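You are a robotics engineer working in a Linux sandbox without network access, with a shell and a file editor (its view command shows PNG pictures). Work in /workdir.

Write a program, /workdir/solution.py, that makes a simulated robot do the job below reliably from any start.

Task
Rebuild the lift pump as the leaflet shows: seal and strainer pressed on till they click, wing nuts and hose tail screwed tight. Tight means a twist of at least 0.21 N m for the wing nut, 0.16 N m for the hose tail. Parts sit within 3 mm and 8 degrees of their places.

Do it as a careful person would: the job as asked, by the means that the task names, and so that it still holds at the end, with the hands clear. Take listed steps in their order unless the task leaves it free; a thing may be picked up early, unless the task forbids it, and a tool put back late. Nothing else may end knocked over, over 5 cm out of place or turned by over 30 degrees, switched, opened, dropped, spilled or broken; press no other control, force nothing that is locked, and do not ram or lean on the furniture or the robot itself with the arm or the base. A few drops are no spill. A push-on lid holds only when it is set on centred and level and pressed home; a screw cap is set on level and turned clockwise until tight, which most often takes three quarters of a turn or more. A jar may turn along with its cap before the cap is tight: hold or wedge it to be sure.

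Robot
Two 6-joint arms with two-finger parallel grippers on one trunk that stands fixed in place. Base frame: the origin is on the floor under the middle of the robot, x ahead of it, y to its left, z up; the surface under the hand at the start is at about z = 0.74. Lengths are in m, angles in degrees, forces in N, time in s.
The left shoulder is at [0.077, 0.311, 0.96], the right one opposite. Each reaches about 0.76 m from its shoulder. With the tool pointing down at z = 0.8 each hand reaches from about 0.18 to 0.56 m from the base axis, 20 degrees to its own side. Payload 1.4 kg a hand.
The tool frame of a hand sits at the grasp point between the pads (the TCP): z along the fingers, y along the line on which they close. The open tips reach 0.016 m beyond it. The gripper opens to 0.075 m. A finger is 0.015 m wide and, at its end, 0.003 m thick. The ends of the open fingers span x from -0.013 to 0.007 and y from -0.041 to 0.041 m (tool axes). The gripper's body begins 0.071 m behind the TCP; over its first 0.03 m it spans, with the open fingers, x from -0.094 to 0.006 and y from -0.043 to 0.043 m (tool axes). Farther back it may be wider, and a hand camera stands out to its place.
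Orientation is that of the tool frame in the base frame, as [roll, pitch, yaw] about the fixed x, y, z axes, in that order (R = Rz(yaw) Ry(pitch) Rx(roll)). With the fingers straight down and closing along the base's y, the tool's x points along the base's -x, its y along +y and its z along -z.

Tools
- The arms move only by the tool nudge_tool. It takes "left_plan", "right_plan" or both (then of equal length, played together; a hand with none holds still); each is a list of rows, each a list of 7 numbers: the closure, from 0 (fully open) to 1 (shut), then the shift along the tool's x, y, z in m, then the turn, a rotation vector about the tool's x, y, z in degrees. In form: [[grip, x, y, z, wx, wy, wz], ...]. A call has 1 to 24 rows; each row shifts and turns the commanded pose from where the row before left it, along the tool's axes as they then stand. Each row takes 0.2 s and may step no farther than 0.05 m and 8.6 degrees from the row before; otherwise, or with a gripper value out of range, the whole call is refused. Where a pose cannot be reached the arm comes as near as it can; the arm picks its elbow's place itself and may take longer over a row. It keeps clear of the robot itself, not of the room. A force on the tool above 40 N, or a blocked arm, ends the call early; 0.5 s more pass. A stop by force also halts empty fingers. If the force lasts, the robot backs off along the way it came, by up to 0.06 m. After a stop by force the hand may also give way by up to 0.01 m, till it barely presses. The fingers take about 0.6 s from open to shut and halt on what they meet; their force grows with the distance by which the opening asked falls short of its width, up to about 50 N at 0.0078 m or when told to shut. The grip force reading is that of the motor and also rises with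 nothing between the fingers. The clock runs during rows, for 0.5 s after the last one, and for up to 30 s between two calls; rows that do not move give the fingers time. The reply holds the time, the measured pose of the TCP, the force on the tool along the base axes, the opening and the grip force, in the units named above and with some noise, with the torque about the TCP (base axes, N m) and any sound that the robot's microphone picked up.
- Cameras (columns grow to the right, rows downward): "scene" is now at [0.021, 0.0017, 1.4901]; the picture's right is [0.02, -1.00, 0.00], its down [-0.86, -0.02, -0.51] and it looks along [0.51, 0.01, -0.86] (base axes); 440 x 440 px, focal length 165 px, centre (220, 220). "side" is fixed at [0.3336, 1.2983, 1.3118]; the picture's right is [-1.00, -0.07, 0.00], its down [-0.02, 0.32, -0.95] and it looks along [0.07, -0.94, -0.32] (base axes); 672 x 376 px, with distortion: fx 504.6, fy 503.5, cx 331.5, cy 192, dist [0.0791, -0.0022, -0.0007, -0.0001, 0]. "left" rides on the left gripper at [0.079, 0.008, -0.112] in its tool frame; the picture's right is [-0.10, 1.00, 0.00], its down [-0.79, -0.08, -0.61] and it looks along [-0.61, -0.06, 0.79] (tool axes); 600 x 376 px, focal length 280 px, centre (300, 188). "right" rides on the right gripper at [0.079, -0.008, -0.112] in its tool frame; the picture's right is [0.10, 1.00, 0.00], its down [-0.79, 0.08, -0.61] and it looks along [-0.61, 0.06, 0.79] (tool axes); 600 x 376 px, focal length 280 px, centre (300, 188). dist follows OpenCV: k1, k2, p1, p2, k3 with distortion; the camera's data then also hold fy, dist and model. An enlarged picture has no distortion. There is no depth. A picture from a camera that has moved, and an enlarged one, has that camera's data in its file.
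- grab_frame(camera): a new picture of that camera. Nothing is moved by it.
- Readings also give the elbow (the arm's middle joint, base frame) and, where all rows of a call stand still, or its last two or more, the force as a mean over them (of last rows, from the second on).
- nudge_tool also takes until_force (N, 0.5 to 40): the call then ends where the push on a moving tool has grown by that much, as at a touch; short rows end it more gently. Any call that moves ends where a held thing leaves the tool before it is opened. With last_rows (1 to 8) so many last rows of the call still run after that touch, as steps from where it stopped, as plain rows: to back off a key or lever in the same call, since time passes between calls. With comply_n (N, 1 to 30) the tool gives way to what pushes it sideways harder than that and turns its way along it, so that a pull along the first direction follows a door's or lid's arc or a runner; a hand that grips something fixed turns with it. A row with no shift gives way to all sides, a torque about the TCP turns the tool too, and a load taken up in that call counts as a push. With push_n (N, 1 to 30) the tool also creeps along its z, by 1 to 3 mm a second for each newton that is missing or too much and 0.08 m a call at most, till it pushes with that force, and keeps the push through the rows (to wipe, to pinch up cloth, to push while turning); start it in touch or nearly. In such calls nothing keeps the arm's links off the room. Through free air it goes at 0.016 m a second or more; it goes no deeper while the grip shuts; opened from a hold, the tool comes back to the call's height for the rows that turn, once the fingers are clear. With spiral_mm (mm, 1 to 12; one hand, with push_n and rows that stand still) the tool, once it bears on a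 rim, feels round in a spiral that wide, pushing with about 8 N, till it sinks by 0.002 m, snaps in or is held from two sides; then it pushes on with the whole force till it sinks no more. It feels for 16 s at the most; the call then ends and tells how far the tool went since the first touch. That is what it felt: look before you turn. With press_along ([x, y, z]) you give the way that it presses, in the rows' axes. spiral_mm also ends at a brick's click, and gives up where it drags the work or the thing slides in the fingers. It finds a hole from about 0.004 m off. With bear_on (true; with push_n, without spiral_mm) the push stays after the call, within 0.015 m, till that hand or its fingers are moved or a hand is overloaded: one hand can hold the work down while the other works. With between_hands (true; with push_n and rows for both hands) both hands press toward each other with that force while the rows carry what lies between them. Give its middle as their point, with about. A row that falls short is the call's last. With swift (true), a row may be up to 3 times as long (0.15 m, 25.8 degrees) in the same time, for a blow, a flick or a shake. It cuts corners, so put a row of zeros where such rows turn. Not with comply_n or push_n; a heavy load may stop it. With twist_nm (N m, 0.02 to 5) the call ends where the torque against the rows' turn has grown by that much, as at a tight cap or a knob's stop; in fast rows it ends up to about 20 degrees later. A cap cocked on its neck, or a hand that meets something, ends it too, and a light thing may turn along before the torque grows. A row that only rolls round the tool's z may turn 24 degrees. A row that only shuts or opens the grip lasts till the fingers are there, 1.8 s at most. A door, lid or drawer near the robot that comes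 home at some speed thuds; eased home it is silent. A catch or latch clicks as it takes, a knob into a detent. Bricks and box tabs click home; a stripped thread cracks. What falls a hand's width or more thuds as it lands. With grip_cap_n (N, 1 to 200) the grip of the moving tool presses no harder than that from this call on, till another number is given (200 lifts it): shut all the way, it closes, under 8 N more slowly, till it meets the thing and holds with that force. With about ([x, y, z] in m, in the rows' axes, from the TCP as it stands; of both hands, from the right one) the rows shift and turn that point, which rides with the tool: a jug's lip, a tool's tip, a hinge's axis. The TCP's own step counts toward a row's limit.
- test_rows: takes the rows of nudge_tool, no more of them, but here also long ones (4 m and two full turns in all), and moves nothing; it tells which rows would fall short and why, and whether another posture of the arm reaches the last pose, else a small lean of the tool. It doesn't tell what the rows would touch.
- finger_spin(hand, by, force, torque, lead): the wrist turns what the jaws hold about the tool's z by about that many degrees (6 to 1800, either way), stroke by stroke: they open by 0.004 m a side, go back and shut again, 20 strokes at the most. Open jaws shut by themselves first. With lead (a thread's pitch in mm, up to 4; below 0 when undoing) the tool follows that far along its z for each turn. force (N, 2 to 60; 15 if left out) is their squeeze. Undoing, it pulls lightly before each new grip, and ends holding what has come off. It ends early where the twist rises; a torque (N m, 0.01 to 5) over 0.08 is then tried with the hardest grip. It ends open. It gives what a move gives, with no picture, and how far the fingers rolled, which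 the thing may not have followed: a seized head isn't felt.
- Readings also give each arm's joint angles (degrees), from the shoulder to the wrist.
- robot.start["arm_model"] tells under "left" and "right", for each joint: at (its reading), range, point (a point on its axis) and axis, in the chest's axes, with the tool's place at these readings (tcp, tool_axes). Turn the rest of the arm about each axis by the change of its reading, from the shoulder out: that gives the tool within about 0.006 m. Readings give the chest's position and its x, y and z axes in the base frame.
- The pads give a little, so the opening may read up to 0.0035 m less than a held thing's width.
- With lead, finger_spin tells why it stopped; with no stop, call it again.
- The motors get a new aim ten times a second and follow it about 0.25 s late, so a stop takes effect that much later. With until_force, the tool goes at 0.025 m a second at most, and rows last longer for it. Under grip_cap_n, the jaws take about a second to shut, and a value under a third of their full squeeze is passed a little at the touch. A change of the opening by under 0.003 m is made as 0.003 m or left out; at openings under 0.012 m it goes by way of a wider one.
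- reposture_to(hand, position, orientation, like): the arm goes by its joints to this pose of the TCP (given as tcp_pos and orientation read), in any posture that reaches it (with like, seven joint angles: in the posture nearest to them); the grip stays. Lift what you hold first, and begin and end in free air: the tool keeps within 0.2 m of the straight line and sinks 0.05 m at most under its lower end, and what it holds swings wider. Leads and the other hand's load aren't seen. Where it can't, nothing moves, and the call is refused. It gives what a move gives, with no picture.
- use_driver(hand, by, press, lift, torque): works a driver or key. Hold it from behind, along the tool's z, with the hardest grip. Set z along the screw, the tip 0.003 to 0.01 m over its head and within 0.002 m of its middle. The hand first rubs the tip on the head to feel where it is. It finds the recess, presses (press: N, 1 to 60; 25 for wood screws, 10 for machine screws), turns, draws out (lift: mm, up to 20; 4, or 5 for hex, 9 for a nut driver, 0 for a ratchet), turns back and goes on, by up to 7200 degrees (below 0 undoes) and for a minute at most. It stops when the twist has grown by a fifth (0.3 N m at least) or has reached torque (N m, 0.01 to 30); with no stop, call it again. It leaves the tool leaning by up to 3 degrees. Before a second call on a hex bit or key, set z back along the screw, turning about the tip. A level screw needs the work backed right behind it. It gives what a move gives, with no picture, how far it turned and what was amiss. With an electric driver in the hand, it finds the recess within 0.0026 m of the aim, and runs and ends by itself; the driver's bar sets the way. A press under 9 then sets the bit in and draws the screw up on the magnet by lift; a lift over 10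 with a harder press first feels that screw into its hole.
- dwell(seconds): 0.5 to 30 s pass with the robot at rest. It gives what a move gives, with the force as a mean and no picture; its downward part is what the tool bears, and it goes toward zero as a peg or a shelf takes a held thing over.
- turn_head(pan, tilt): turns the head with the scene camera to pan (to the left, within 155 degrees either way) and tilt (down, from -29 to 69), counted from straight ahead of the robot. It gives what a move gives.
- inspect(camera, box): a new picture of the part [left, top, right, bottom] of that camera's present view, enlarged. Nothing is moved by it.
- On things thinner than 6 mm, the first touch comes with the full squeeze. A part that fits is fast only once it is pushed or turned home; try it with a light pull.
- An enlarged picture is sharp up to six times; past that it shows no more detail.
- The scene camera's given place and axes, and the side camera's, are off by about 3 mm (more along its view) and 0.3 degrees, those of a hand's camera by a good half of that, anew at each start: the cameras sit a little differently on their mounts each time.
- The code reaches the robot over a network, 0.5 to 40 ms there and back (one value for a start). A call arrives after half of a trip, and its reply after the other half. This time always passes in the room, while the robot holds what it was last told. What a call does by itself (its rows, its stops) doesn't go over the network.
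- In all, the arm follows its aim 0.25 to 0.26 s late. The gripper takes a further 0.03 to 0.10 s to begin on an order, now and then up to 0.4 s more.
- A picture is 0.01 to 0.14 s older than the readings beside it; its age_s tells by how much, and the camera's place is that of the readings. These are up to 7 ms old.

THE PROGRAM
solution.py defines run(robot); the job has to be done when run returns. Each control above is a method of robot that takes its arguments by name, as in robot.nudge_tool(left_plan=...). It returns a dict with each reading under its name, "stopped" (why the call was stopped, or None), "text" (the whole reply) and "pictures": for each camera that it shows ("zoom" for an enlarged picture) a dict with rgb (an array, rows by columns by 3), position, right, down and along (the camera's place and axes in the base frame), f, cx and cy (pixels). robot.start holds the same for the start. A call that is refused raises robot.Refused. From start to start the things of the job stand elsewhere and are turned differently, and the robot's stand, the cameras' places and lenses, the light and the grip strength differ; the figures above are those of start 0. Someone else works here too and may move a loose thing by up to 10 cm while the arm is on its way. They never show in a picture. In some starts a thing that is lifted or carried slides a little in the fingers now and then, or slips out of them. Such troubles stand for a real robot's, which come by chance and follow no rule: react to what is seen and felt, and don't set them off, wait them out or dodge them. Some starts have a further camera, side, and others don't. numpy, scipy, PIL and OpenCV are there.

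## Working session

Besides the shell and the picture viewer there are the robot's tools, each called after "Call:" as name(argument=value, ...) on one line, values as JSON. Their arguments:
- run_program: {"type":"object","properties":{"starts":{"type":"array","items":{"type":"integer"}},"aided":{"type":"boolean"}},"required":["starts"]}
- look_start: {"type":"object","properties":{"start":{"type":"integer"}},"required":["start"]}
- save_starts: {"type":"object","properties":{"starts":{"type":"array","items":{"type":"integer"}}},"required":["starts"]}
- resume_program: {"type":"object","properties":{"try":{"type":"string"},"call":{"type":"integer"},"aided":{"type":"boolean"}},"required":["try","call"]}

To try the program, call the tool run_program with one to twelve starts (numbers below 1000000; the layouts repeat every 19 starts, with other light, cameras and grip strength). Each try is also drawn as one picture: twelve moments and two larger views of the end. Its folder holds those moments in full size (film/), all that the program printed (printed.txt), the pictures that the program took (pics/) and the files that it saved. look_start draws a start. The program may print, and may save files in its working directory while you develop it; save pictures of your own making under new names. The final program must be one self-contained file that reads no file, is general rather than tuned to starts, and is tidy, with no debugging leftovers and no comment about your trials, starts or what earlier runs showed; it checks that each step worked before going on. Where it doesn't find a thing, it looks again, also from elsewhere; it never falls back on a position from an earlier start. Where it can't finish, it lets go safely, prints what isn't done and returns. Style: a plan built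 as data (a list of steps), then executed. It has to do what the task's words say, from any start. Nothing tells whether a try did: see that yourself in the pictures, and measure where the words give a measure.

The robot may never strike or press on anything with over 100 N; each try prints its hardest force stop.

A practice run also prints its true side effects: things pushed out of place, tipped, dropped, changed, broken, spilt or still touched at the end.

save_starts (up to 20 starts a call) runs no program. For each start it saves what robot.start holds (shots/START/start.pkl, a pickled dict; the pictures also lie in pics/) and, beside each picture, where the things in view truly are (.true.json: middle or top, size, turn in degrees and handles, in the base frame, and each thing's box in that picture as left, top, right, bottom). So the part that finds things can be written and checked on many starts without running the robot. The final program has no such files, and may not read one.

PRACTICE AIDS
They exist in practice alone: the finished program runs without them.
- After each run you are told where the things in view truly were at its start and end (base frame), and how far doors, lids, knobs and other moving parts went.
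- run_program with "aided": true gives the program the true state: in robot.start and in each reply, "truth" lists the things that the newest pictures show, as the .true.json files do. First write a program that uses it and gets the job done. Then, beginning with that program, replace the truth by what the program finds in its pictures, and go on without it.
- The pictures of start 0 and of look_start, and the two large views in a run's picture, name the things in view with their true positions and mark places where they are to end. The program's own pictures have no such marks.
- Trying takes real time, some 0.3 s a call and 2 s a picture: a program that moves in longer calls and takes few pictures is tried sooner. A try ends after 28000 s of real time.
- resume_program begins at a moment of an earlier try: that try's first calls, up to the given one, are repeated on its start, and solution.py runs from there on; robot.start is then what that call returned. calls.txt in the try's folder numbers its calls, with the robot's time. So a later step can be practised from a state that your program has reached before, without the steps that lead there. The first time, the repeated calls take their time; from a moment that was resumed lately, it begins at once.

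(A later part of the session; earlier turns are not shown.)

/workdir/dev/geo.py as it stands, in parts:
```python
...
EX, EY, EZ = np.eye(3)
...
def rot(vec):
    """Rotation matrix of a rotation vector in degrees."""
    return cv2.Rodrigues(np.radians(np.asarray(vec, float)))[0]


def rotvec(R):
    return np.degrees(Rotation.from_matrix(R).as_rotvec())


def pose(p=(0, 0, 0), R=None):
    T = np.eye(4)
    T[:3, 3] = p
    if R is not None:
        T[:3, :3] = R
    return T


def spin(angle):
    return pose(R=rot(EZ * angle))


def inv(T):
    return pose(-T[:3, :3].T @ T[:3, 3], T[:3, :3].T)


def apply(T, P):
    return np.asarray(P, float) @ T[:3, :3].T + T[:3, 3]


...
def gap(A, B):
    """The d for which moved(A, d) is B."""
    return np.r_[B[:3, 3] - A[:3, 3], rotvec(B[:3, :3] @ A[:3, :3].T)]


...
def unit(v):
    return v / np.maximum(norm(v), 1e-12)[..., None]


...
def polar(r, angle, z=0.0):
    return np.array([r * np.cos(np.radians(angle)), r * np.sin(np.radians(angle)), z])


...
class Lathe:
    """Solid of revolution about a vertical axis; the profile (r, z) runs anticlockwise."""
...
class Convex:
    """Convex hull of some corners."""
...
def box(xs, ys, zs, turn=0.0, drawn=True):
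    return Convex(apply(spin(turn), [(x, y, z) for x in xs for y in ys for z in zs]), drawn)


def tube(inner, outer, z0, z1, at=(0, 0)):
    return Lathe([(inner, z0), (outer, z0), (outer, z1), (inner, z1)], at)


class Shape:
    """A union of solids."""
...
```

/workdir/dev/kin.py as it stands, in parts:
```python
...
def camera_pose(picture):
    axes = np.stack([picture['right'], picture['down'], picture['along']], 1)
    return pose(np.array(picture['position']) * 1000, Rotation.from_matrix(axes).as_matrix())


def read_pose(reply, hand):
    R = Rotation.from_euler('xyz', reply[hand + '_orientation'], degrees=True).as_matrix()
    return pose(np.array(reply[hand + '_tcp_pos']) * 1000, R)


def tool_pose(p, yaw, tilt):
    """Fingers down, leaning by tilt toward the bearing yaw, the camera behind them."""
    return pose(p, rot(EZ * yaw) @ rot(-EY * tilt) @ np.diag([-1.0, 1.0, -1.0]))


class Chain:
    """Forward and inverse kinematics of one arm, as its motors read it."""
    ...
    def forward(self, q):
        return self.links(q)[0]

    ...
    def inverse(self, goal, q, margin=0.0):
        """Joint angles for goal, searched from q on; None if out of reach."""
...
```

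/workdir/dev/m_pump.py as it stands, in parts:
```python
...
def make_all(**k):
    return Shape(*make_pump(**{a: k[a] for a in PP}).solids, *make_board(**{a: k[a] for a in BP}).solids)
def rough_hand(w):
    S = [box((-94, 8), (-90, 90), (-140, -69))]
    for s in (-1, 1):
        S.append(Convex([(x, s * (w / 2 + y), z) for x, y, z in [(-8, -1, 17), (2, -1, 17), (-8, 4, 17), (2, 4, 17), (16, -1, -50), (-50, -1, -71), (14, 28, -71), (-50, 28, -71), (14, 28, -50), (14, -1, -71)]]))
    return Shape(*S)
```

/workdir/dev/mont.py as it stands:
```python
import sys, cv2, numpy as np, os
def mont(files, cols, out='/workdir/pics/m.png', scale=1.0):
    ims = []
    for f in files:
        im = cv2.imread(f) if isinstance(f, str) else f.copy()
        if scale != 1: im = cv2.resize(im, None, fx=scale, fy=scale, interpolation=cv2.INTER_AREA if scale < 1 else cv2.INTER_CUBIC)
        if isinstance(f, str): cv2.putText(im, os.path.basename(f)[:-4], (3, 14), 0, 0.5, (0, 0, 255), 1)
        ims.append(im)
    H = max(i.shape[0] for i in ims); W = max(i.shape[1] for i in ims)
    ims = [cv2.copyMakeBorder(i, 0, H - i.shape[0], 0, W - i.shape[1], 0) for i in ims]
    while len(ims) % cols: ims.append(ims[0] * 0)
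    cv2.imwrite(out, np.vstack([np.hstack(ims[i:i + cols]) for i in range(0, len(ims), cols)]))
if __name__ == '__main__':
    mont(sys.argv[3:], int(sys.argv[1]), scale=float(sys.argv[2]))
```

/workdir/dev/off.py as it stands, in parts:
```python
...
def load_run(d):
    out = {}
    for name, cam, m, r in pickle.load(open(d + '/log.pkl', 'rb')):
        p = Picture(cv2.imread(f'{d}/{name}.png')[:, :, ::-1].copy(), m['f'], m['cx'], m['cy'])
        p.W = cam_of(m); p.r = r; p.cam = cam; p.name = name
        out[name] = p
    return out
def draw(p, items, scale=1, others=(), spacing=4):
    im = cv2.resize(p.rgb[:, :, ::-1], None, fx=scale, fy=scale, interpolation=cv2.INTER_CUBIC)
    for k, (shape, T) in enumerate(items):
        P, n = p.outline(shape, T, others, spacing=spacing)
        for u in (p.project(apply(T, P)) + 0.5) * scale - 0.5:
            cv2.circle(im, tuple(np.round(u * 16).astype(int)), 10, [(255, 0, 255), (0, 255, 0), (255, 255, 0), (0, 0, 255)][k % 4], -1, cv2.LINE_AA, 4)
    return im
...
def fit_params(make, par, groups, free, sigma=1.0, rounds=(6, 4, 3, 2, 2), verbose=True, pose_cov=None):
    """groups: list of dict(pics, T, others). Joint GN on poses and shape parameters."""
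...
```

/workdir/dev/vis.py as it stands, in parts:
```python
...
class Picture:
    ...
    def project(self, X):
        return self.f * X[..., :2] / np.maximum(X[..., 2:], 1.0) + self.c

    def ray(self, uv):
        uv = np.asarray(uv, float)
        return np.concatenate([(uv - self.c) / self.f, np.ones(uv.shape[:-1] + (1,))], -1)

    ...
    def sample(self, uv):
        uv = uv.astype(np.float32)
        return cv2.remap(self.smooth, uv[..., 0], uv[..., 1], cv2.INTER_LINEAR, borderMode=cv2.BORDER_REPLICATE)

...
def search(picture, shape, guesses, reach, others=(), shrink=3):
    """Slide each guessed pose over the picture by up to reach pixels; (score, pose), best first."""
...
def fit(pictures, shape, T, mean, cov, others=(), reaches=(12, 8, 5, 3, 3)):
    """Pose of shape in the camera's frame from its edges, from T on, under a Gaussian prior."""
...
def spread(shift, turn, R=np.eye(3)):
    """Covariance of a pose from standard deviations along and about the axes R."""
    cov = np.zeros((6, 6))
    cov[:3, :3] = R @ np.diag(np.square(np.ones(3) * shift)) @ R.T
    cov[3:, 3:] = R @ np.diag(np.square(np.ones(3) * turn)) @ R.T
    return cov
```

```bash
cd /workdir
cat > dev/dog.py <<'EOF'


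import os as _os, threading as _th, faulthandler as _fh, sys as _sys
def watchdog(seconds):
    def bite():
        print('WATCHDOG'); _sys.stdout.flush()
        _fh.dump_traceback(open('watchdog.txt', 'w')); _os._exit(3)
    t = _th.Timer(seconds, bite); t.daemon = True; t.start()
    return t
EOF
cat > dev/e6.py <<'EOF'
import pickle
def run(robot):
    dog = watchdog(500)
    rng = np.random.default_rng(1)
    log = []; state = {'r': robot.start}; out = []
    def shot(name, cam, box=None):
        p = robot.grab_frame(camera=cam)['pictures'][cam] if box is None else robot.inspect(camera=cam, box=[int(x) for x in box])['pictures']['zoom']
        cv2.imwrite(name + '.png', p['rgb'][:, :, ::-1])
        log.append((name, cam, {k: v for k, v in p.items() if k != 'rgb'}, {k: v for k, v in state['r'].items() if k != 'pictures'}))
        return p
    def goto(h, T):
        state['r'] = robot.reposture_to(hand=h, position=list(map(float, T[:3, 3] / 1000)), orientation=list(map(float, Rotation.from_matrix(T[:3, :3]).as_euler('xyz', degrees=True))))
    def grip(h, g):
        state['r'] = robot.nudge_tool(**{h + '_plan': [[g, 0, 0, 0, 0, 0, 0]]})
    h = 'right'; ch = Chain(robot.start, h)
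    T = tool_pose([440, -50, 900], 35, 20); goto(h, T); q0 = ch.inverse(T, ch.home); cur = [q0]
    def play(qs, tag):
        Ts = [ch.forward(q) for q in cur + qs]
        rows = [[0.0, *map(float, d[:3, 3] / 1000), *map(float, rotvec(d[:3, :3]))] for d in [inv(a) @ b for a, b in zip(Ts, Ts[1:])]]
        state['r'] = robot.nudge_tool(right_plan=rows); cur[0] = qs[-1]
        out.append((tag, qs[-1] - q0, ch.inverse(read_pose(state['r'], h), q0) - q0, state['r']['right_wrist_force']))
    one = np.ones(6)
    for x in list(np.arange(1, 13)) + list(np.arange(11, -13, -1)) + list(np.arange(-11, 1)):
        play([q0 + 0.08 * x * one], 'stair')
    for i in range(8):
        t = q0 + rng.uniform(-0.3, 0.3, 6)
        play([t - 1.5 * one, t - 1.5 * one, t - 1.0 * one, t - 0.5 * one, t], 'app')
    for i in range(8):
        t = q0 + rng.uniform(-0.3, 0.3, 6)
        play([t - 1.5 * one, t - 1.5 * one] + [t - x * one for x in (1.0, 0.6, 0.4, 0.3, 0.2, 0.15, 0.1, 0.05, 0, 0)], 'slow')
    for i in range(8):
        t = q0 + rng.uniform(-0.5, 0.5, 6)
        play([t + a * (-1) ** k * one for k, a in enumerate(np.linspace(0.9, 0, 12))], 'dither')
    pickle.dump(out, open('fr.pkl', 'wb'))
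    goto('right', tool_pose([400, -60, 930], 30, 15))
    for g in (0.0, 0.6, 1.0):
        grip('right', g)
        shot(f'own{g}_full', 'right')
        shot(f'own{g}_z', 'right', [200, 125, 400, 250])
    shot('own1_zz', 'right', [250, 135, 350, 198])
    grip('right', 0.5)
    TC = inv(read_pose(robot.start, 'left')) @ camera_pose(robot.start['pictures']['left'])
    for i, (yr, tr, yl, tl) in enumerate([(0, 10, -85, 50), (60, 30, -60, 45), (90, 60, -70, 40), (20, 60, -80, 35)]):
        goto('right', tool_pose([400, -60, 950], yr, tr))
        V = tool_pose([0, 0, 0], yl, tl); C = V @ TC
        V[:3, 3] = np.array([400, -60, 965]) - C[:3, :3] @ unit(np.array([0, -0.3, 1])) * 300 - C[:3, 3]
        try: goto('left', V)
        except robot.Refused as e: print(i, e); continue
        p = shot(f'x{i}_full', 'left')
        shot(f'x{i}_z', 'left', [180, 30, 420, 180])
    pickle.dump(log, open('log.pkl', 'wb'))
    dog.cancel()
EOF
cat dev/geo.py dev/kin.py dev/dog.py dev/e6.py > solution.py
```

```text
(no output)
```

Call:
run_program(starts=[0])

```text
start 0: the program ran to its end; ended at 108 s after 101 calls; force stops 0; side effects: none; picture: runs/008_start0/film.png
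truly, at the start (base frame, m): pump impeller middle [0.42, 0.2, 0.769], turned -90.0 degrees; pump gasket middle [0.53, 0.184, 0.764], turned -90.0 degrees; pump cover middle [0.346, -0.003, 0.761], turned 7.0 degrees; valve poppet middle [0.463, 0.265, 0.773], turned -56.0 degrees; shaft seal middle [0.42, 0.135, 0.765], turned -90.0 degrees; wing nut middle [0.634, -0.166, 0.746], turned 55.0 degrees; wing nut middle [0.576, -0.045, 0.761], turned -156.0 degrees; wing nut middle [0.373, -0.25, 0.761], turned 33.0 degrees; inlet strainer middle [0.566, -0.254, 0.765], turned 16.0 degrees; hose tail middle [0.355, 0.33, 0.758], turned 46.0 degrees; pump motor middle [0.495, 0.03, 0.797], turned -90.0 degrees; lift pump kit board middle [0.495, 0.02, 0.753], turned -90.0 degrees
truly, at the end (base frame, m): pump impeller middle [0.42, 0.2, 0.769], turned -90.0 degrees; pump gasket middle [0.53, 0.184, 0.764], turned -90.0 degrees; pump cover middle [0.346, -0.003, 0.761], turned 7.0 degrees; valve poppet middle [0.463, 0.265, 0.773], turned -56.0 degrees; shaft seal middle [0.42, 0.135, 0.765], turned -90.0 degrees; wing nut middle [0.634, -0.166, 0.746], turned 55.0 degrees; wing nut middle [0.576, -0.045, 0.761], turned -156.0 degrees; wing nut middle [0.373, -0.25, 0.761], turned 33.0 degrees; inlet strainer middle [0.566, -0.254, 0.765], turned 16.0 degrees; hose tail middle [0.355, 0.33, 0.758], turned 46.0 degrees; pump motor middle [0.495, 0.03, 0.797], turned -90.0 degrees; lift pump kit board middle [0.495, 0.02, 0.753], turned -90.0 degrees; lift pump leaflet middle [0.769, 0.009, 0.873], turned -91.0 degrees; orange t-shirt middle [0.634, -0.422, 0.777], its own corners (two of the hem, then the upper outer ends) [[0.562, -0.421, 0.741], [0.633, -0.408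, 0.742], [0.686, -0.511, 0.741], [0.585, -0.348, 0.742]], the middle of its top edge [0.723, -0.433, 0.745], 18% lying open
```

```bash
cd /workdir; d=$(ls -d runs/* | tail -1); python3 - <<EOF
import pickle, numpy as np, cv2
np.set_printoptions(precision=2, suppress=True, linewidth=170)
o=pickle.load(open('$d/fr.pkl','rb'))
for tag in ('app','slow','dither'):
    E=np.array([m-c for t,c,m,f in o if t==tag]); print(tag,E.mean(0),E.std(0))
S=[(c,m) for t,c,m,f in o if t=='stair']
im=np.full((400,1200,3),255,np.uint8)
for j in range(6):
    ox=200+400*(j%3); oy=100+200*(j//3)
    cv2.line(im,(ox-180,oy+90),(ox+180,oy-90),(200,200,200))
    pts=np.array([(ox+180*c[j],oy-90*m[j]) for c,m in S]).astype(np.int32)
    cv2.polylines(im,[pts],False,(255,0,0))
    for p in pts: cv2.circle(im,tuple(p),2,(0,0,255),-1)
cv2.imwrite('pics/a.png',im)
EOF
python3 dev/mont.py 3 1 $d/own0.0_z.png $d/own0.6_z.png $d/own1_zz.png $d/x0_z.png $d/x1_z.png $d/x2_z.png $d/x3_z.png $d/x0_full.png $d/x1_full.png
```

```text
app [-0.11 -0.33 -0.13 -0.25 -0.13 -0.27] [0.07 0.1  0.07 0.17 0.09 0.07]
slow [-0.26 -0.3   0.33 -0.46 -0.27 -0.3 ] [0.07 0.11 0.13 0.12 0.13 0.16]
dither [-0.13  0.11  0.32 -0.36  0.02 -0.13] [0.06 0.1  0.16 0.18 0.04 0.06]
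```

View /workdir/pics/a.png

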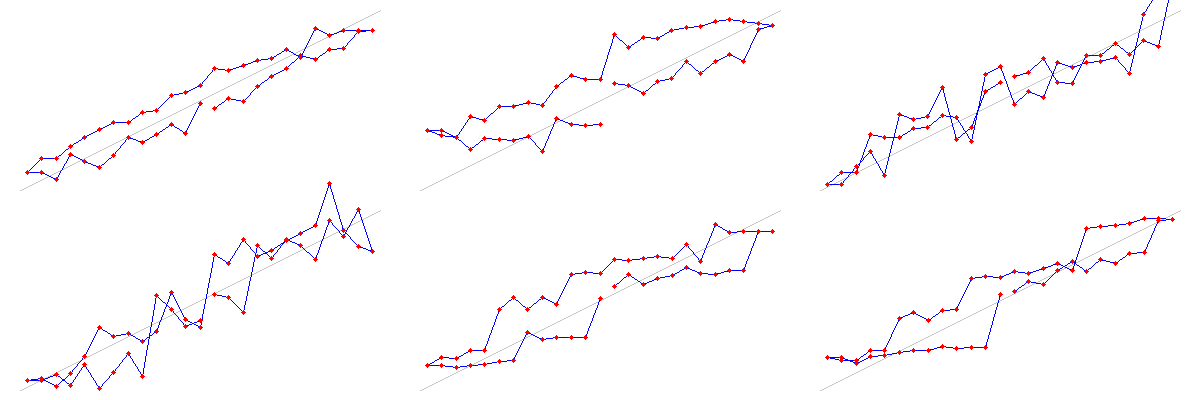

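View /workdir/pics/m.png

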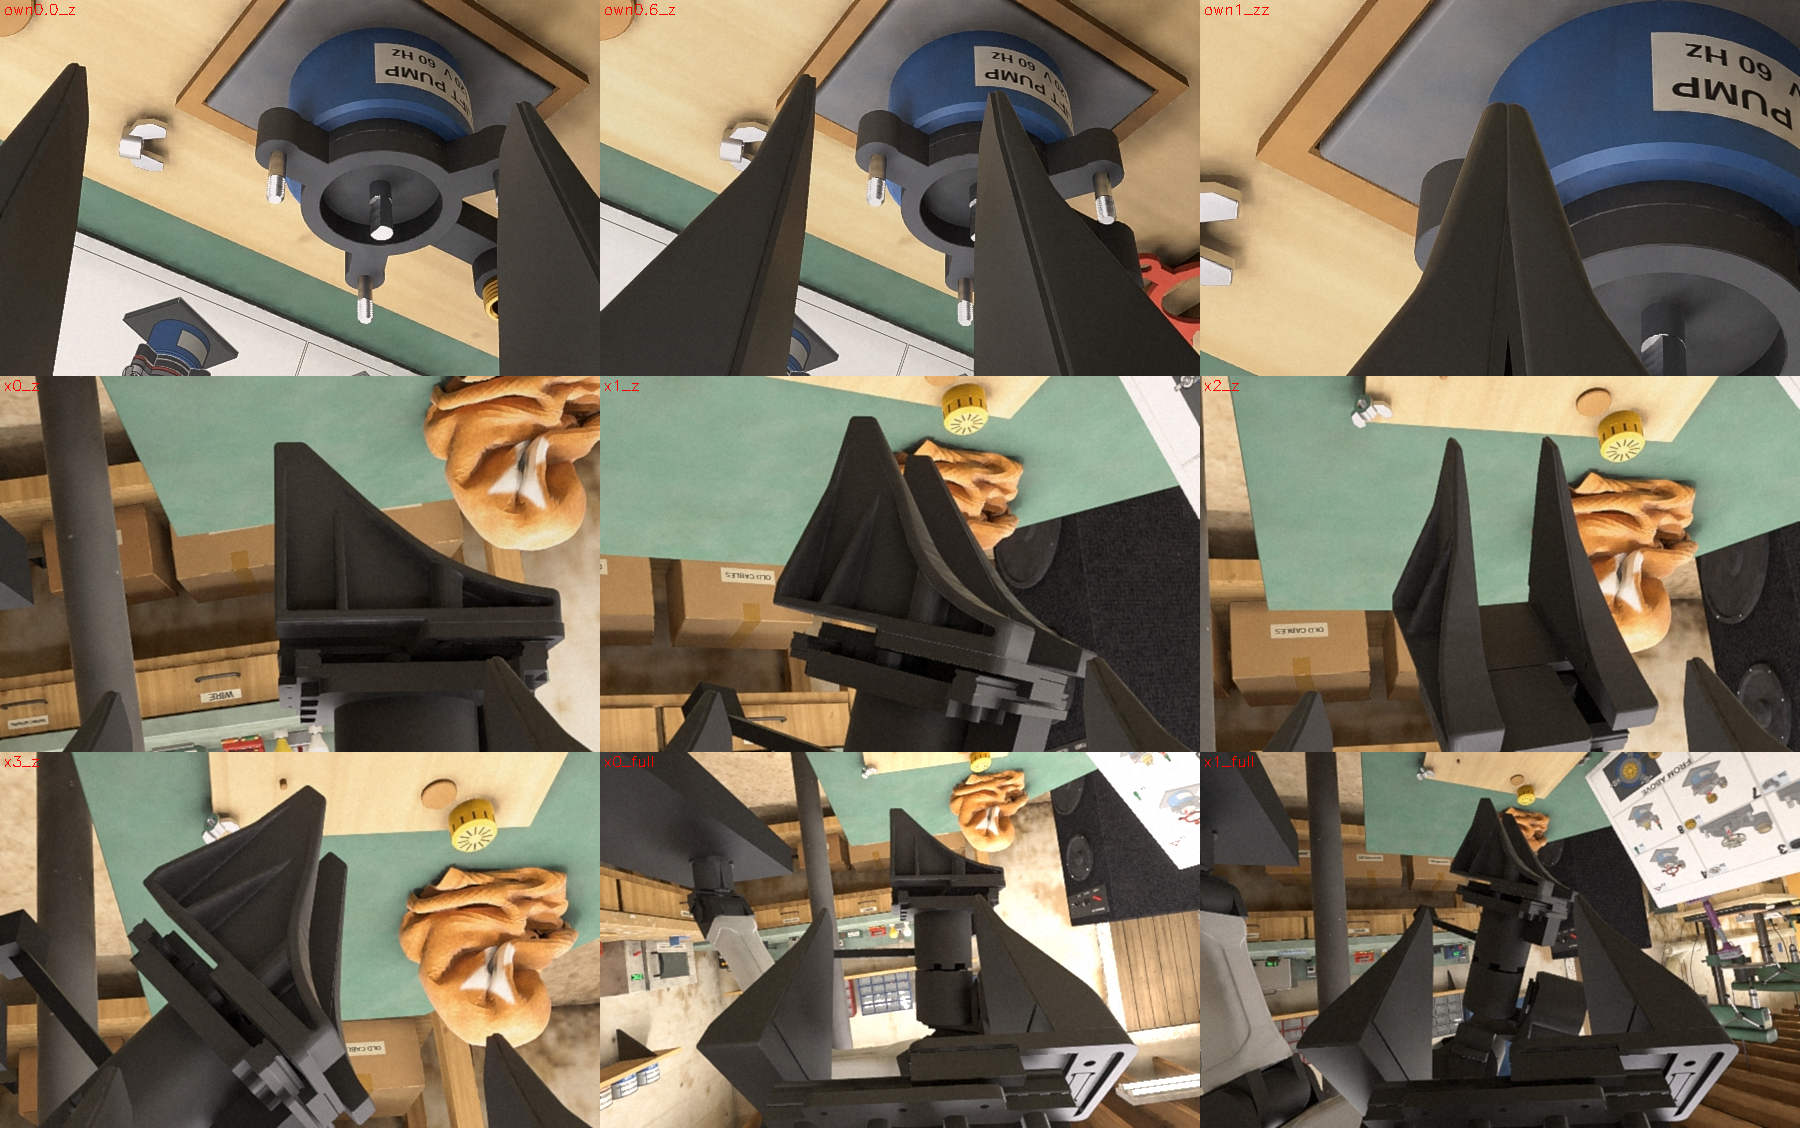

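```bash
cd /workdir; cat > dev/m_parts.py <<'EOF'
FP = dict(xf=6.0, xb=-4.0, zt=16.0, t0=2.5, zk=-18.0, tk=9.0, xk=-27.0, xfk=6.0, zb=-62.0, tb=28.0, xm=-60.0, xfb=6.0, g0=0.0, gk=0.5, gb=2.0, tkb=9.0, tbb=20.0)
def make_fingers(w, xf, xb, zt, t0, zk, tk, xk, xfk, zb, tb, xm, xfb, g0, gk, gb, tkb, tbb):
    S = []
    for s in (-1, 1):
        tip = [(xf, g0, zt), (xb, g0, zt), (xf, t0, zt), (xb, t0, zt)]
        mid = [(xfk, gk, zk), (xk, gk, zk), (xfk, tk, zk), (xk, tkb, zk)]
        base = [(xfb, gb, zb), (xm, gb, zb), (xfb, tb, zb), (xm, tbb, zb)]
        for c in (tip + mid, mid + base):
            S.append(Convex([(x, s * (w / 2 + y), z) for x, y, z in c]))
    return Shape(*S)

SEAL = dict(r=10.0, h=8.0, c=0.4, ri=4.1, rc=5.0, z1=3.0, z2=5.0)
def make_seal(r, h, c, ri, rc, z1, z2):
    return Shape(Lathe([(ri, 0), (r, 0), (r, z1), (r, z2), (r, h), (rc, h), (ri, h - (rc - ri))]))
IMP = dict(r=20.0, t=2.0, hr=7.5, h=16.0, ri=4.2, fl=3.1, vz=11.0, a0=0.0, a1=10.0, a2=30.0, vt=0.8)
def make_impeller(r, t, hr, h, ri, fl, vz, a0, a1, a2, vt):
    S = [tube(ri, r, 0, t), tube(ri, hr, 1, h), box((-4, 4), (-fl - 2, -fl), (1, h - 0.001))]
    for k in range(6):
        pts = [polar(rr, a + 60 * k) for rr, a in ((7, a0), (13.5, a1), (19.7, a2))]
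        for p, q in zip(pts, pts[1:]):
            n = np.cross(unit(q - p), EZ) * vt
            S.append(Convex([e + s * n + z * EZ for e in (p, q) for s in (-1, 1) for z in (1, vz)]))
    return Shape(*S)
GAS = dict(r=29.0, ri=23.0, h=4.0, aw=5.0, er=8.0, hr=3.6)
def make_gasket(r, ri, h, aw, er, hr):
    return Shape(tube(ri, r, 0, h), *[s for a in (-90, 30, 150) for s in (tube(hr, er, 0, h, polar(44, a)), box((26, 39), (-aw, aw), (0, h), a))])
COV = dict(r=29.0, h1=7.0, dr=27.0, h2=11.0, sr=13.0, si=9.5, h=24.0, aw=5.5, er=8.0, hr=3.6, lh=7.0, dr0=27.0)
def make_cover(r, h1, dr, h2, sr, si, h, aw, er, hr, lh, dr0):
    return Shape(Lathe([(si, 0), (r, 0), (r, h1), (dr0, h1), (dr, h2), (sr, h2), (sr, h), (si, h)]), *[s for a in (-90, 30, 150) for s in (tube(hr, er, 0, lh, polar(44, a)), box((26, 39), (-aw, aw), (0, lh), a))])
NUT = dict(r=7.0, h=8.0, ri=3.3, t=1.8, x0=5.0, z0=3.0, x1=12.5, z1=6.0, x2=15.0, z2=11.5, x3=14.0, z3=19.0, x4=9.5, z4=19.0, x5=5.0, z5=8.0)
def make_nut(r, h, ri, t, x0, z0, x1, z1, x2, z2, x3, z3, x4, z4, x5, z5):
    W = [(x0, z0), (x1, z1), (x2, z2), (x3, z3), (x4, z4), (x5, z5)]
    return Shape(tube(ri, r, 0, h), *[Convex([(s * x, y, z) for x, z in W for y in (-t, t)]) for s in (-1, 1)])
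STR = dict(r=17.0, h=22.0, ri=13.5, d=11.0, c=0.8, rc=14.5)
def make_strainer(r, h, ri, d, c, rc):
    return Shape(Lathe([(0, d), (ri, d), (ri, 0), (r, 0), (r, h), (0, h)]))
POP = dict(r=7.0, h1=16.0, h2=18.0, sr=4.0, h=38.0, c=1.0, cb=1.0)
def make_poppet(r, h1, h2, sr, h, c, cb):
    return Shape(Lathe([(0, 0), (r - cb, 0), (r, cb), (r, h1), (sr, h2), (sr, h - c), (sr - c, h), (0, h)]))
TAIL = dict(r=14.8, h1=14.0, sr=6.5, br=7.5, h=35.5, tr=6.3, ti=4.5, ri=10.5, d=10.0, z0=19.0, z1=24.5, z2=30.0)
def make_tail(r, h1, sr, br, h, tr, ti, ri, d, z0, z1, z2):
    return Shape(Lathe([(ti, d), (ri, d), (ri, 0), (r, 0), (r, h1), (sr, h1), (sr, z0), (br, z0), (tr, z1), (br, z1), (tr, z2), (br, z2), (tr, h), (ti, h)], rings=(0,2,3,4,12,13)))
EOF
cat > t11.py <<'EOF'
exec(open('dev/off.py').read()); exec(open('dev/m_pump.py').read()); exec(open('dev/m_parts.py').read()); exec(open('dev/kin.py').read())
R = load_run('runs/005_start16'); par=pickle.load(open('par.pkl','rb')); par.update(bz=48,bz2=50)
A = make_all(**par); B = pose([345,20,754]); H = rough_hand(75)
def yaw(y): return rot(EZ*(y+90))
parts = dict(seal=(make_seal,SEAL,pose([270,135,761])), impeller=(make_impeller,IMP,pose([270,200,761])), gasket=(make_gasket,GAS,pose([380,192,762])),
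  cover=(make_cover,COV,None), nut=(make_nut,NUT,None), poppet=(make_poppet,POP,pose([304,365,740])), tail=(make_tail,TAIL,pose([462,331,740])), strainer=(make_strainer,STR,pose([511,-30,762],rot(EX*180))))
G={}
for n in sorted(R):
    if not n.endswith('full') or n.startswith('motor'): continue
    name=n.split('_')[0]; p=R[n]; z=R[n[:-5]]; T0 = inv(p.W) @ B
    oth = [(H, inv(p.W) @ read_pose(p.r, p.cam))]
    sc, T = search(p, A, [pose(R=rot(EZ*a)) @ T0 for a in (-4,-2,0,2,4)], 36, oth)[0]
    f = fit([p], A, T, T, spread(6, 4), oth, (14,10,8,5,3,3)); CW = f.T@inv(B)
    mk,pp,W = parts[name]; S=mk(**pp)
    if name=='cover': gs=[pose([388,-243,754],rot(EZ*a)) for a in range(0,120,4)]
    elif name=='nut': gs=[pose([234,-62,761],rot(EZ*a)@rot(EX*90))@pose([0,0,-9.5]) for a in range(0,360,6)]
    elif name=='impeller': gs=[W@spin(a) for a in (0,)]
    else: gs=[W]
    sc,T = search(z,S,[CW@g for g in gs],90,oth)[0]
    cov=spread(3,[0.3,0.3,10],CW[:3,:3]); 
    if name=='nut': cov=spread(3,3)
    f=fit([z],S,T,T,cov,oth)
    print(n,'%.2f %.2f'%(sc,f.share),(inv(CW)@f.T)[:3,3],rotvec((inv(CW)@f.T)[:3,:3]))
    G.setdefault(name,[]).append(dict(pics=[z],T=f.T,mean=f.T,cov=cov,CW=CW))
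pickle.dump({k:[(g['pics'][0].name,g['T'],g['cov']) for g in v] for k,v in G.items()},open('parts_T.pkl','wb'))
ims=[draw(g['pics'][0],[(parts[k][0](**parts[k][1]),g['T'])])[:,100:580] for k,v in G.items() for g in v if g['pics'][0].name not in ('cover_r2','gasket_l0','seal_l0','poppet_l0','cover_r0')]
mont(ims,4)
EOF
timeout 500 python3 t11.py
```

```text
cover_r0_full 0.45 0.29 [ 391.24 -231.84  752.81] [  1.09  -2.55 104.53]
cover_r1_full 0.40 0.21 [ 390.95 -231.79  754.46] [  0.69  -1.47 105.64]
cover_r2_full 0.36 0.14 [ 387.33 -236.17  759.2 ] [  0.82  -1.63 104.59]
gasket_l0_full 0.48 0.46 [379.89 195.18 761.77] [0.56 0.04 0.08]
gasket_l1_full 0.47 0.46 [380.22 195.08 761.8 ] [0.23 0.03 0.04]
impeller_l0_full 0.20 0.26 [269.83 200.15 761.96] [0.01 0.08 2.14]
impeller_l1_full 0.18 0.15 [269.83 199.18 760.27] [ 0.06 -0.01  0.58]
nut_r0_full 0.28 0.25 [242.38 -59.41 759.81] [ 77.57 -55.47 -57.71]
nut_r1_full 0.29 0.32 [238.99 -60.32 756.97] [ 78.02 -56.34 -63.44]
nut_r2_full 0.25 0.36 [242.6  -60.08 761.13] [ 75.33 -62.63 -57.15]
poppet_l0_full 0.30 0.54 [303.99 365.35 739.68] [0.05 0.02 0.38]
poppet_l1_full 0.42 0.46 [303.12 363.74 741.52] [ 0.08  0.02 10.92]
seal_l0_full 0.56 0.70 [269.89 134.97 761.8 ] [-0.09  0.05  0.09]
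seal_l1_full 0.52 0.40 [269.98 134.54 761.08] [-0.06  0.01  0.12]
strainer_r1_full 0.50 0.33 [510.96 -30.37 761.22] [179.93   4.27  -0.52]
tail_l0_full 0.43 0.18 [461.79 332.63 739.78] [0.36 0.11 0.99]
tail_l1_full 0.39 0.15 [464.48 331.57 738.2 ] [0.1  0.21 4.63]
```

View /workdir/pics/m.png

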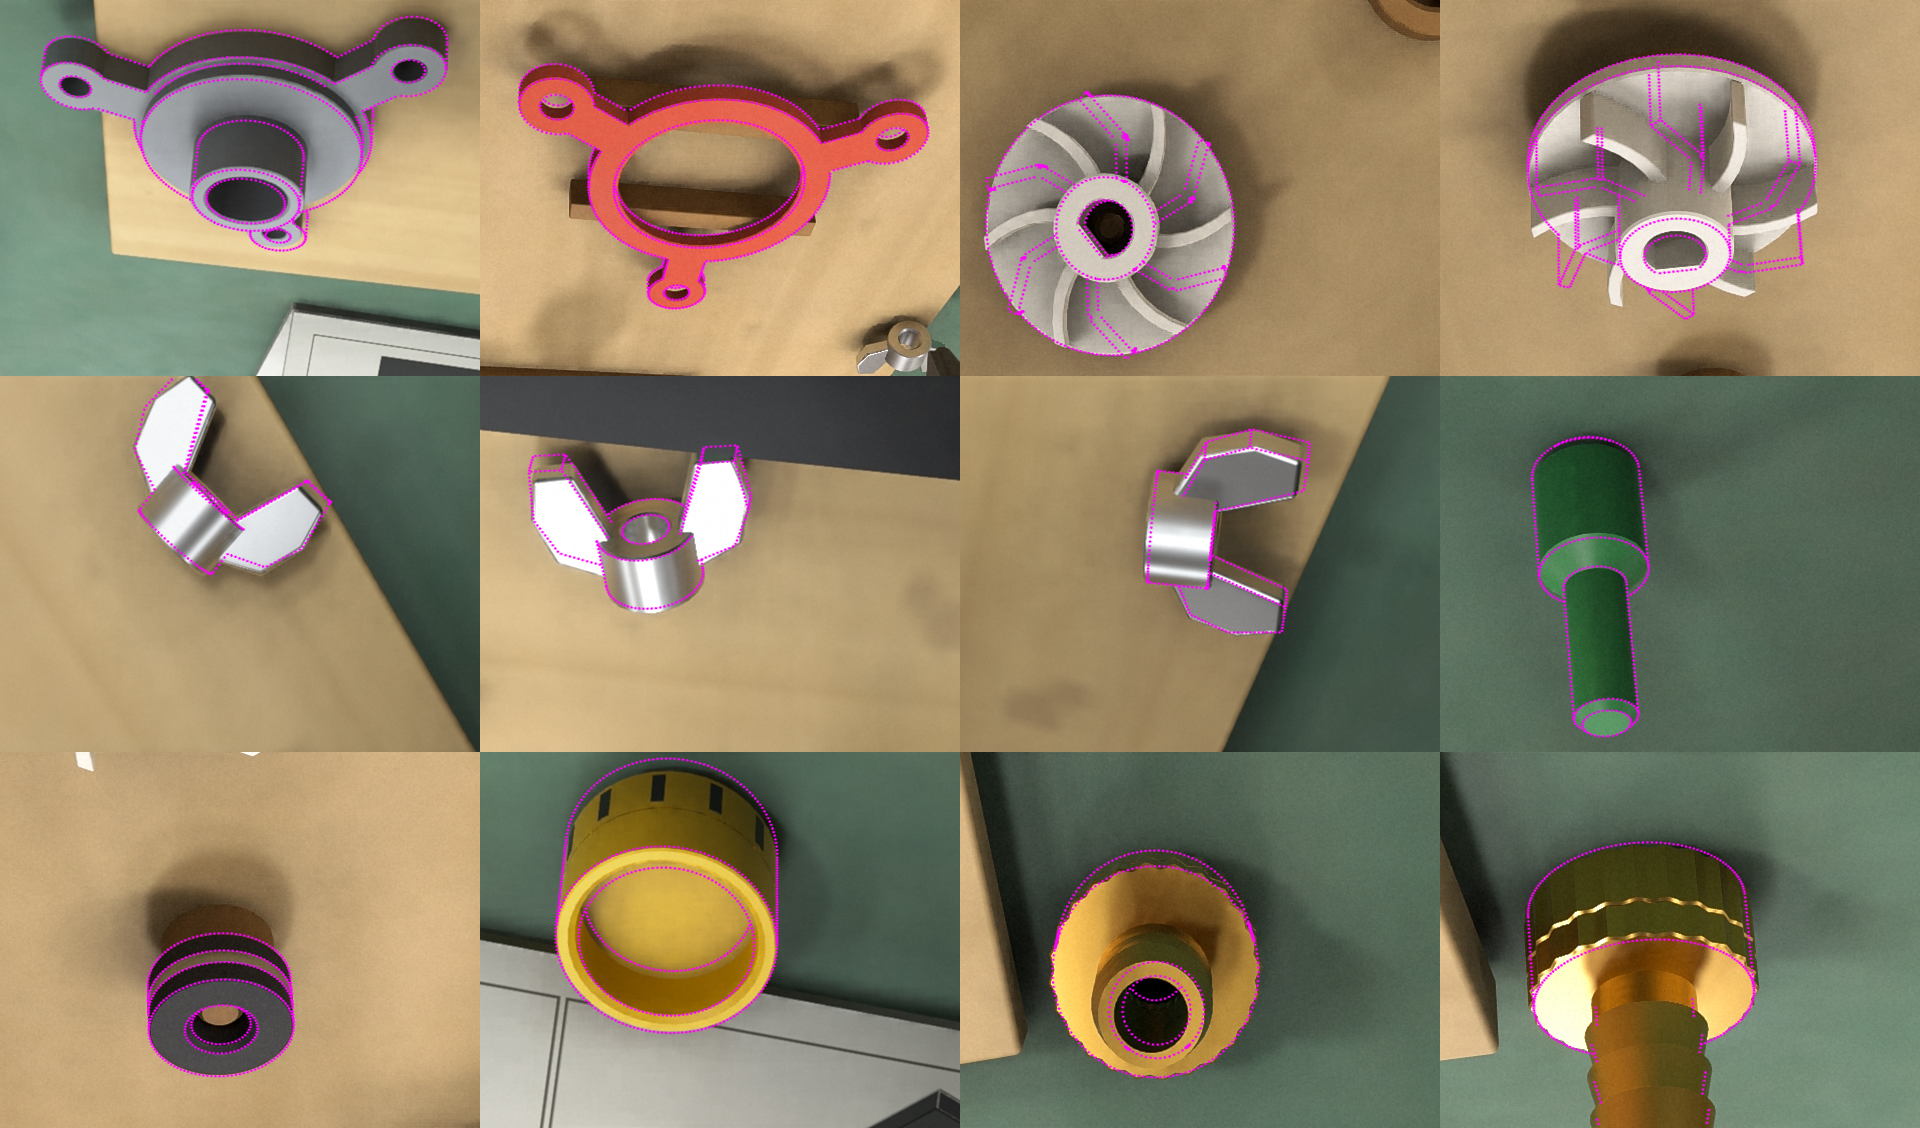

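```bash
cd /workdir; cat > t12.py <<'EOF'
exec(open('dev/off.py').read()); exec(open('dev/m_pump.py').read()); exec(open('dev/m_parts.py').read()); exec(open('dev/kin.py').read())
R = load_run('runs/005_start16'); PT=pickle.load(open('parts_T.pkl','rb'))
def make_strainer(r, h, ri, d, c, rc):
    return Shape(Lathe([(0, d), (ri, d), (ri, 1), (rc,0), (r, 0), (r, h-c), (r-c,h), (0, h)]))
def make_tail(r, h1, sr, br, h, tr, ti, ri, d, z0, z1, z2, hm, c):
    return Shape(Lathe([(ti, d), (ri, d), (ri, 0), (r, 0), (r,hm), (r, h1-c), (r-c,h1), (sr, h1), (sr, z0), (br, z0), (tr, z1), (br, z1), (tr, z2), (br, z2), (tr, h), (ti, h)], rings=(0,2,3,4,6,14,15)))
IMP.update(a0=30,a1=36,a2=46,vz=9.5); NUT.update(z2=12,z3=18.3,z4=18.7); STR.update(c=2,d=12.5); TAIL.update(hm=9,c=0.5,ti=4.3,tr=6.3,br=7.3,r=14.7); COV.update(si=9.3,h2=10.5)
parts = dict(seal=(make_seal,SEAL,('r','c')), impeller=(make_impeller,IMP,('r',)), gasket=(make_gasket,GAS,()),
  cover=(make_cover,COV,()), nut=(make_nut,NUT,('r',)), poppet=(make_poppet,POP,('r','h')), tail=(make_tail,TAIL,('r','ri','d','h')), strainer=(make_strainer,STR,('r','h')))
ims=[]
for k,(mk,pp,fix) in parts.items():
    G=[dict(pics=[R[n]],T=T,mean=T,cov=cov) for n,T,cov in PT[k]]
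    print(k,end=' ')
    pp=fit_params(mk,pp,G,[a for a in pp if a not in fix],sigma=3.0 if k=='impeller' else 1.0,rounds=(12,10,8,6,5,4,3,2,2))
    ims+=[draw(g['pics'][0],[(mk(**pp),g['T'])])[:,100:580] for g in G if g['pics'][0].name not in ('cover_r2','gasket_l0','seal_l0','poppet_l0','cover_r0','gasket_l1','seal_l1','poppet_l1','impeller_l0')]
mont(ims,4)
EOF
timeout 500 python3 t12.py
```

```text
seal share 0.765 h=7.44, ri=4.25, rc=5.03, z1=2.65, z2=4.74
impeller share 0.465 t=2.25, hr=8.03, h=14.99, ri=4.22, fl=2.87, vz=9.32, a0=34.81(±1.30), a1=35.49(±1.22), a2=48.21(±1.21), vt=0.76
gasket share 0.743 r=28.92, ri=22.03, h=3.52, aw=4.98, er=7.93, hr=3.61
cover share 0.642 r=28.96, h1=6.51, dr=26.85, h2=9.58, sr=13.86, si=9.92, h=23.52, aw=5.99, er=7.89, hr=3.56, lh=6.68, dr0=26.64
nut share 0.548 h=8.52, ri=3.31, t=2.17, x0=5.17(±0.89), z0=2.66(±0.45), x1=12.63, z1=6.41, x2=14.43, z2=12.64(±0.14), x3=13.44, z3=18.92, x4=8.73, z4=19.01, x5=4.81(±0.34), z5=8.07(±0.94)
poppet share 0.669 h1=14.74, h2=17.79, sr=3.99, c=1.00, cb=0.12(±0.14)
tail share 0.280 h1=12.92, sr=6.95, br=7.30(±0.19), tr=5.98, ti=4.50, z0=20.33(±0.71), z1=25.21(±0.57), z2=29.06(±0.87), hm=8.04, c=-0.15
strainer share 0.561 ri=14.37, d=12.46(±0.15), c=3.03, rc=14.29
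```

View /workdir/pics/m.png

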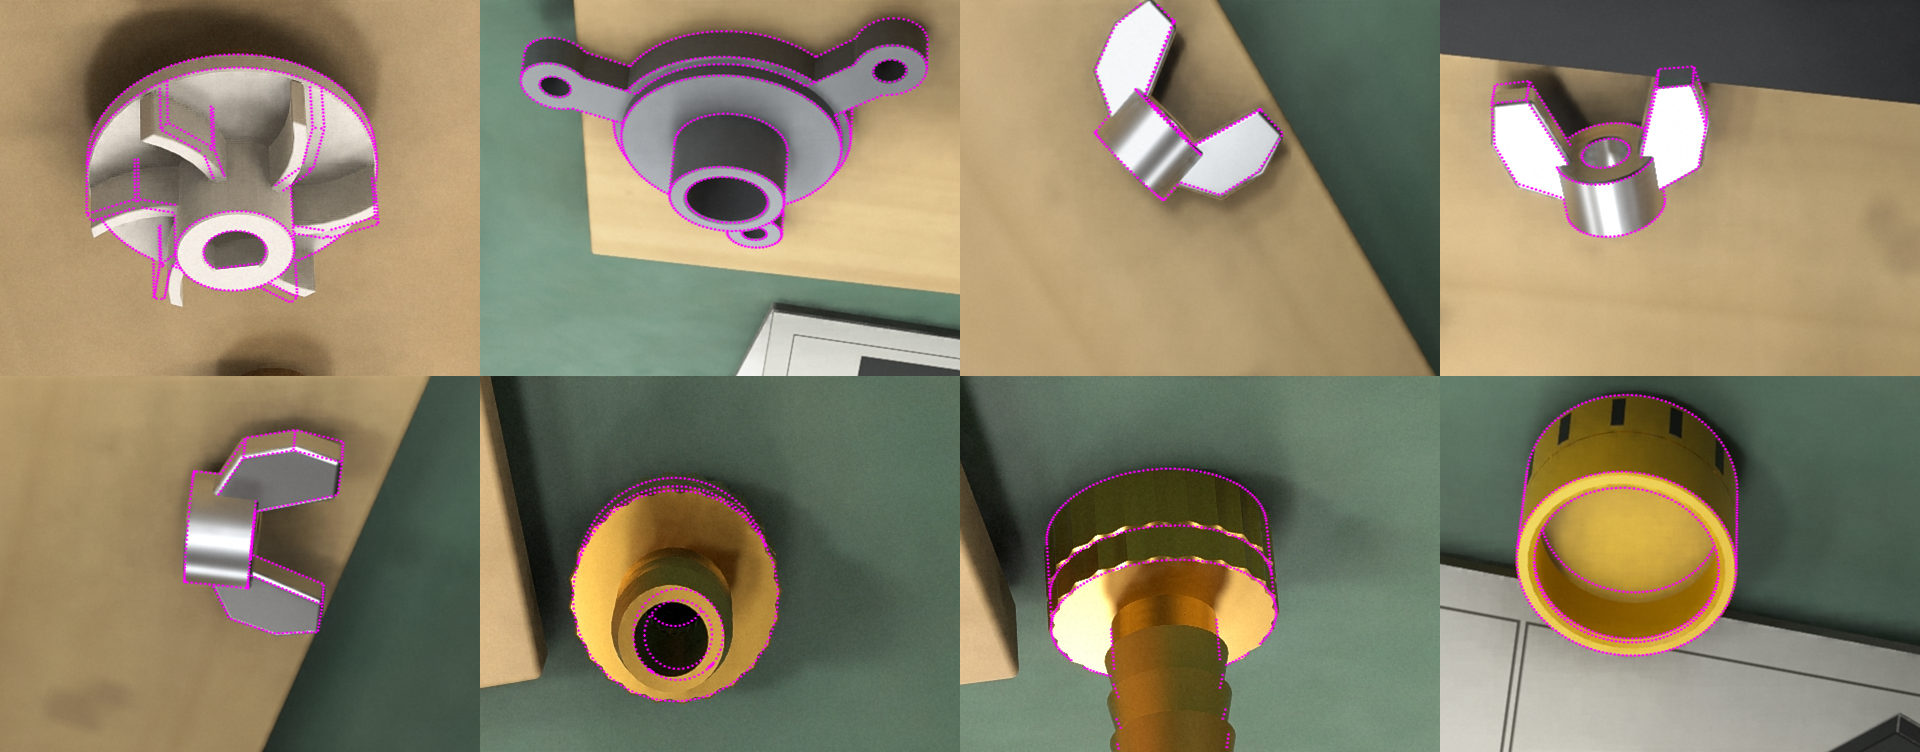

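```bash
cd /workdir
cat > t13.py <<'EOF'
exec(open('dev/off.py').read()); exec(open('dev/m_pump.py').read()); exec(open('dev/m_parts.py').read()); exec(open('dev/kin.py').read())
R = load_run('runs/005_start16'); PT=pickle.load(open('parts_T.pkl','rb'))
n,T,_=PT['impeller'][0]; p=R[n]
def back(p,T,uv,z):
    C=inv(T); d=C[:3,:3]@p.ray(np.array(uv,float)); return C[:3,3]+d*(z-C[2,3])/d[2]
# rectified impeller at vane height
xs,ys=np.meshgrid(np.arange(-22,22,0.1),np.arange(22,-22,-0.1)); im=p.sample(p.project(apply(T,np.stack([xs,ys,9.3+0*xs],-1))))
g=im.mean(2)
for r in (9,11,13,15,17,19):
    a=np.arange(0,360,0.5); v=cv2.remap(g,(220+10*r*np.cos(np.radians(a))).astype(np.float32)[None],(220-10*r*np.sin(np.radians(a))).astype(np.float32)[None],1)[0].reshape(6,-1).mean(0)
    v=np.convolve(np.r_[v,v,v],np.ones(9),'same')[120:240]; print(r,a[v.argmax()],end='; ')
print()
R = load_run('runs/008_start0')
print([ (n,R[n].r['right_opening']) for n in R if n.endswith('full')])
G=[]
TCn={}
for h in ('left','right'):
    TCs=[]
    for s in range(19):
        st=pickle.load(open(f'shots/{s}/start.pkl','rb')); TCs.append(inv(read_pose(st,h))@camera_pose(st['pictures'][h]))
    TCn[h]=pose(np.mean([t[:3,3] for t in TCs],0), Rotation.from_matrix([t[:3,:3] for t in TCs]).mean().as_matrix()); print(TCn[h].round(4).tolist(), np.std([gap(TCn[h],t) for t in TCs],0))
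ims=[]
for n in ('own0.0_z','own0.6_z','own1_zz'):
    p=R[n]; ims.append(draw(p,[(make_fingers(1000*p.r['right_opening'],**FP),inv(TCn['right']))]))
for n in ('x0_z','x1_z','x3_z'):
    p=R[n]; S=make_fingers(1000*p.r['right_opening'],**FP); T0=inv(p.W)@read_pose(p.r,'right')
    sc,T=search(p,S,[T0@pose(R=rot(v)) for v in ([0,0,0],[0,3,0],[0,-3,0])],100)[0]; f=fit([p],S,T,T,spread(6,3))
    ims.append(draw(p,[(S,f.T)]))
mont(ims,3)
EOF
timeout 500 python3 t13.py
```

```text
9 39.5; 11 41.5; 13 43.0; 15 47.0; 17 51.0; 19 55.0; 
[('own0.0_full', 0.075), ('own0.6_full', 0.0302), ('own1.0_full', 0.0), ('x0_full', 0.038), ('x1_full', 0.038), ('x2_full', 0.038), ('x3_full', 0.038)]
[[-0.098, -0.7871, -0.609, 78.9326], [0.9952, -0.0776, -0.0598, 7.6503], [-0.0002, -0.6119, 0.7909, -111.8724], [0.0, 0.0, 0.0, 1.0]] [0.36 0.44 0.17 0.06 0.05 0.06]
[[0.0971, -0.7872, -0.6091, 78.7872], [0.9953, 0.0768, 0.0594, -7.671], [0.0, -0.6119, 0.7909, -112.0502], [0.0, 0.0, 0.0, 1.0]] [0.47 0.38 0.14 0.07 0.05 0.06]
```

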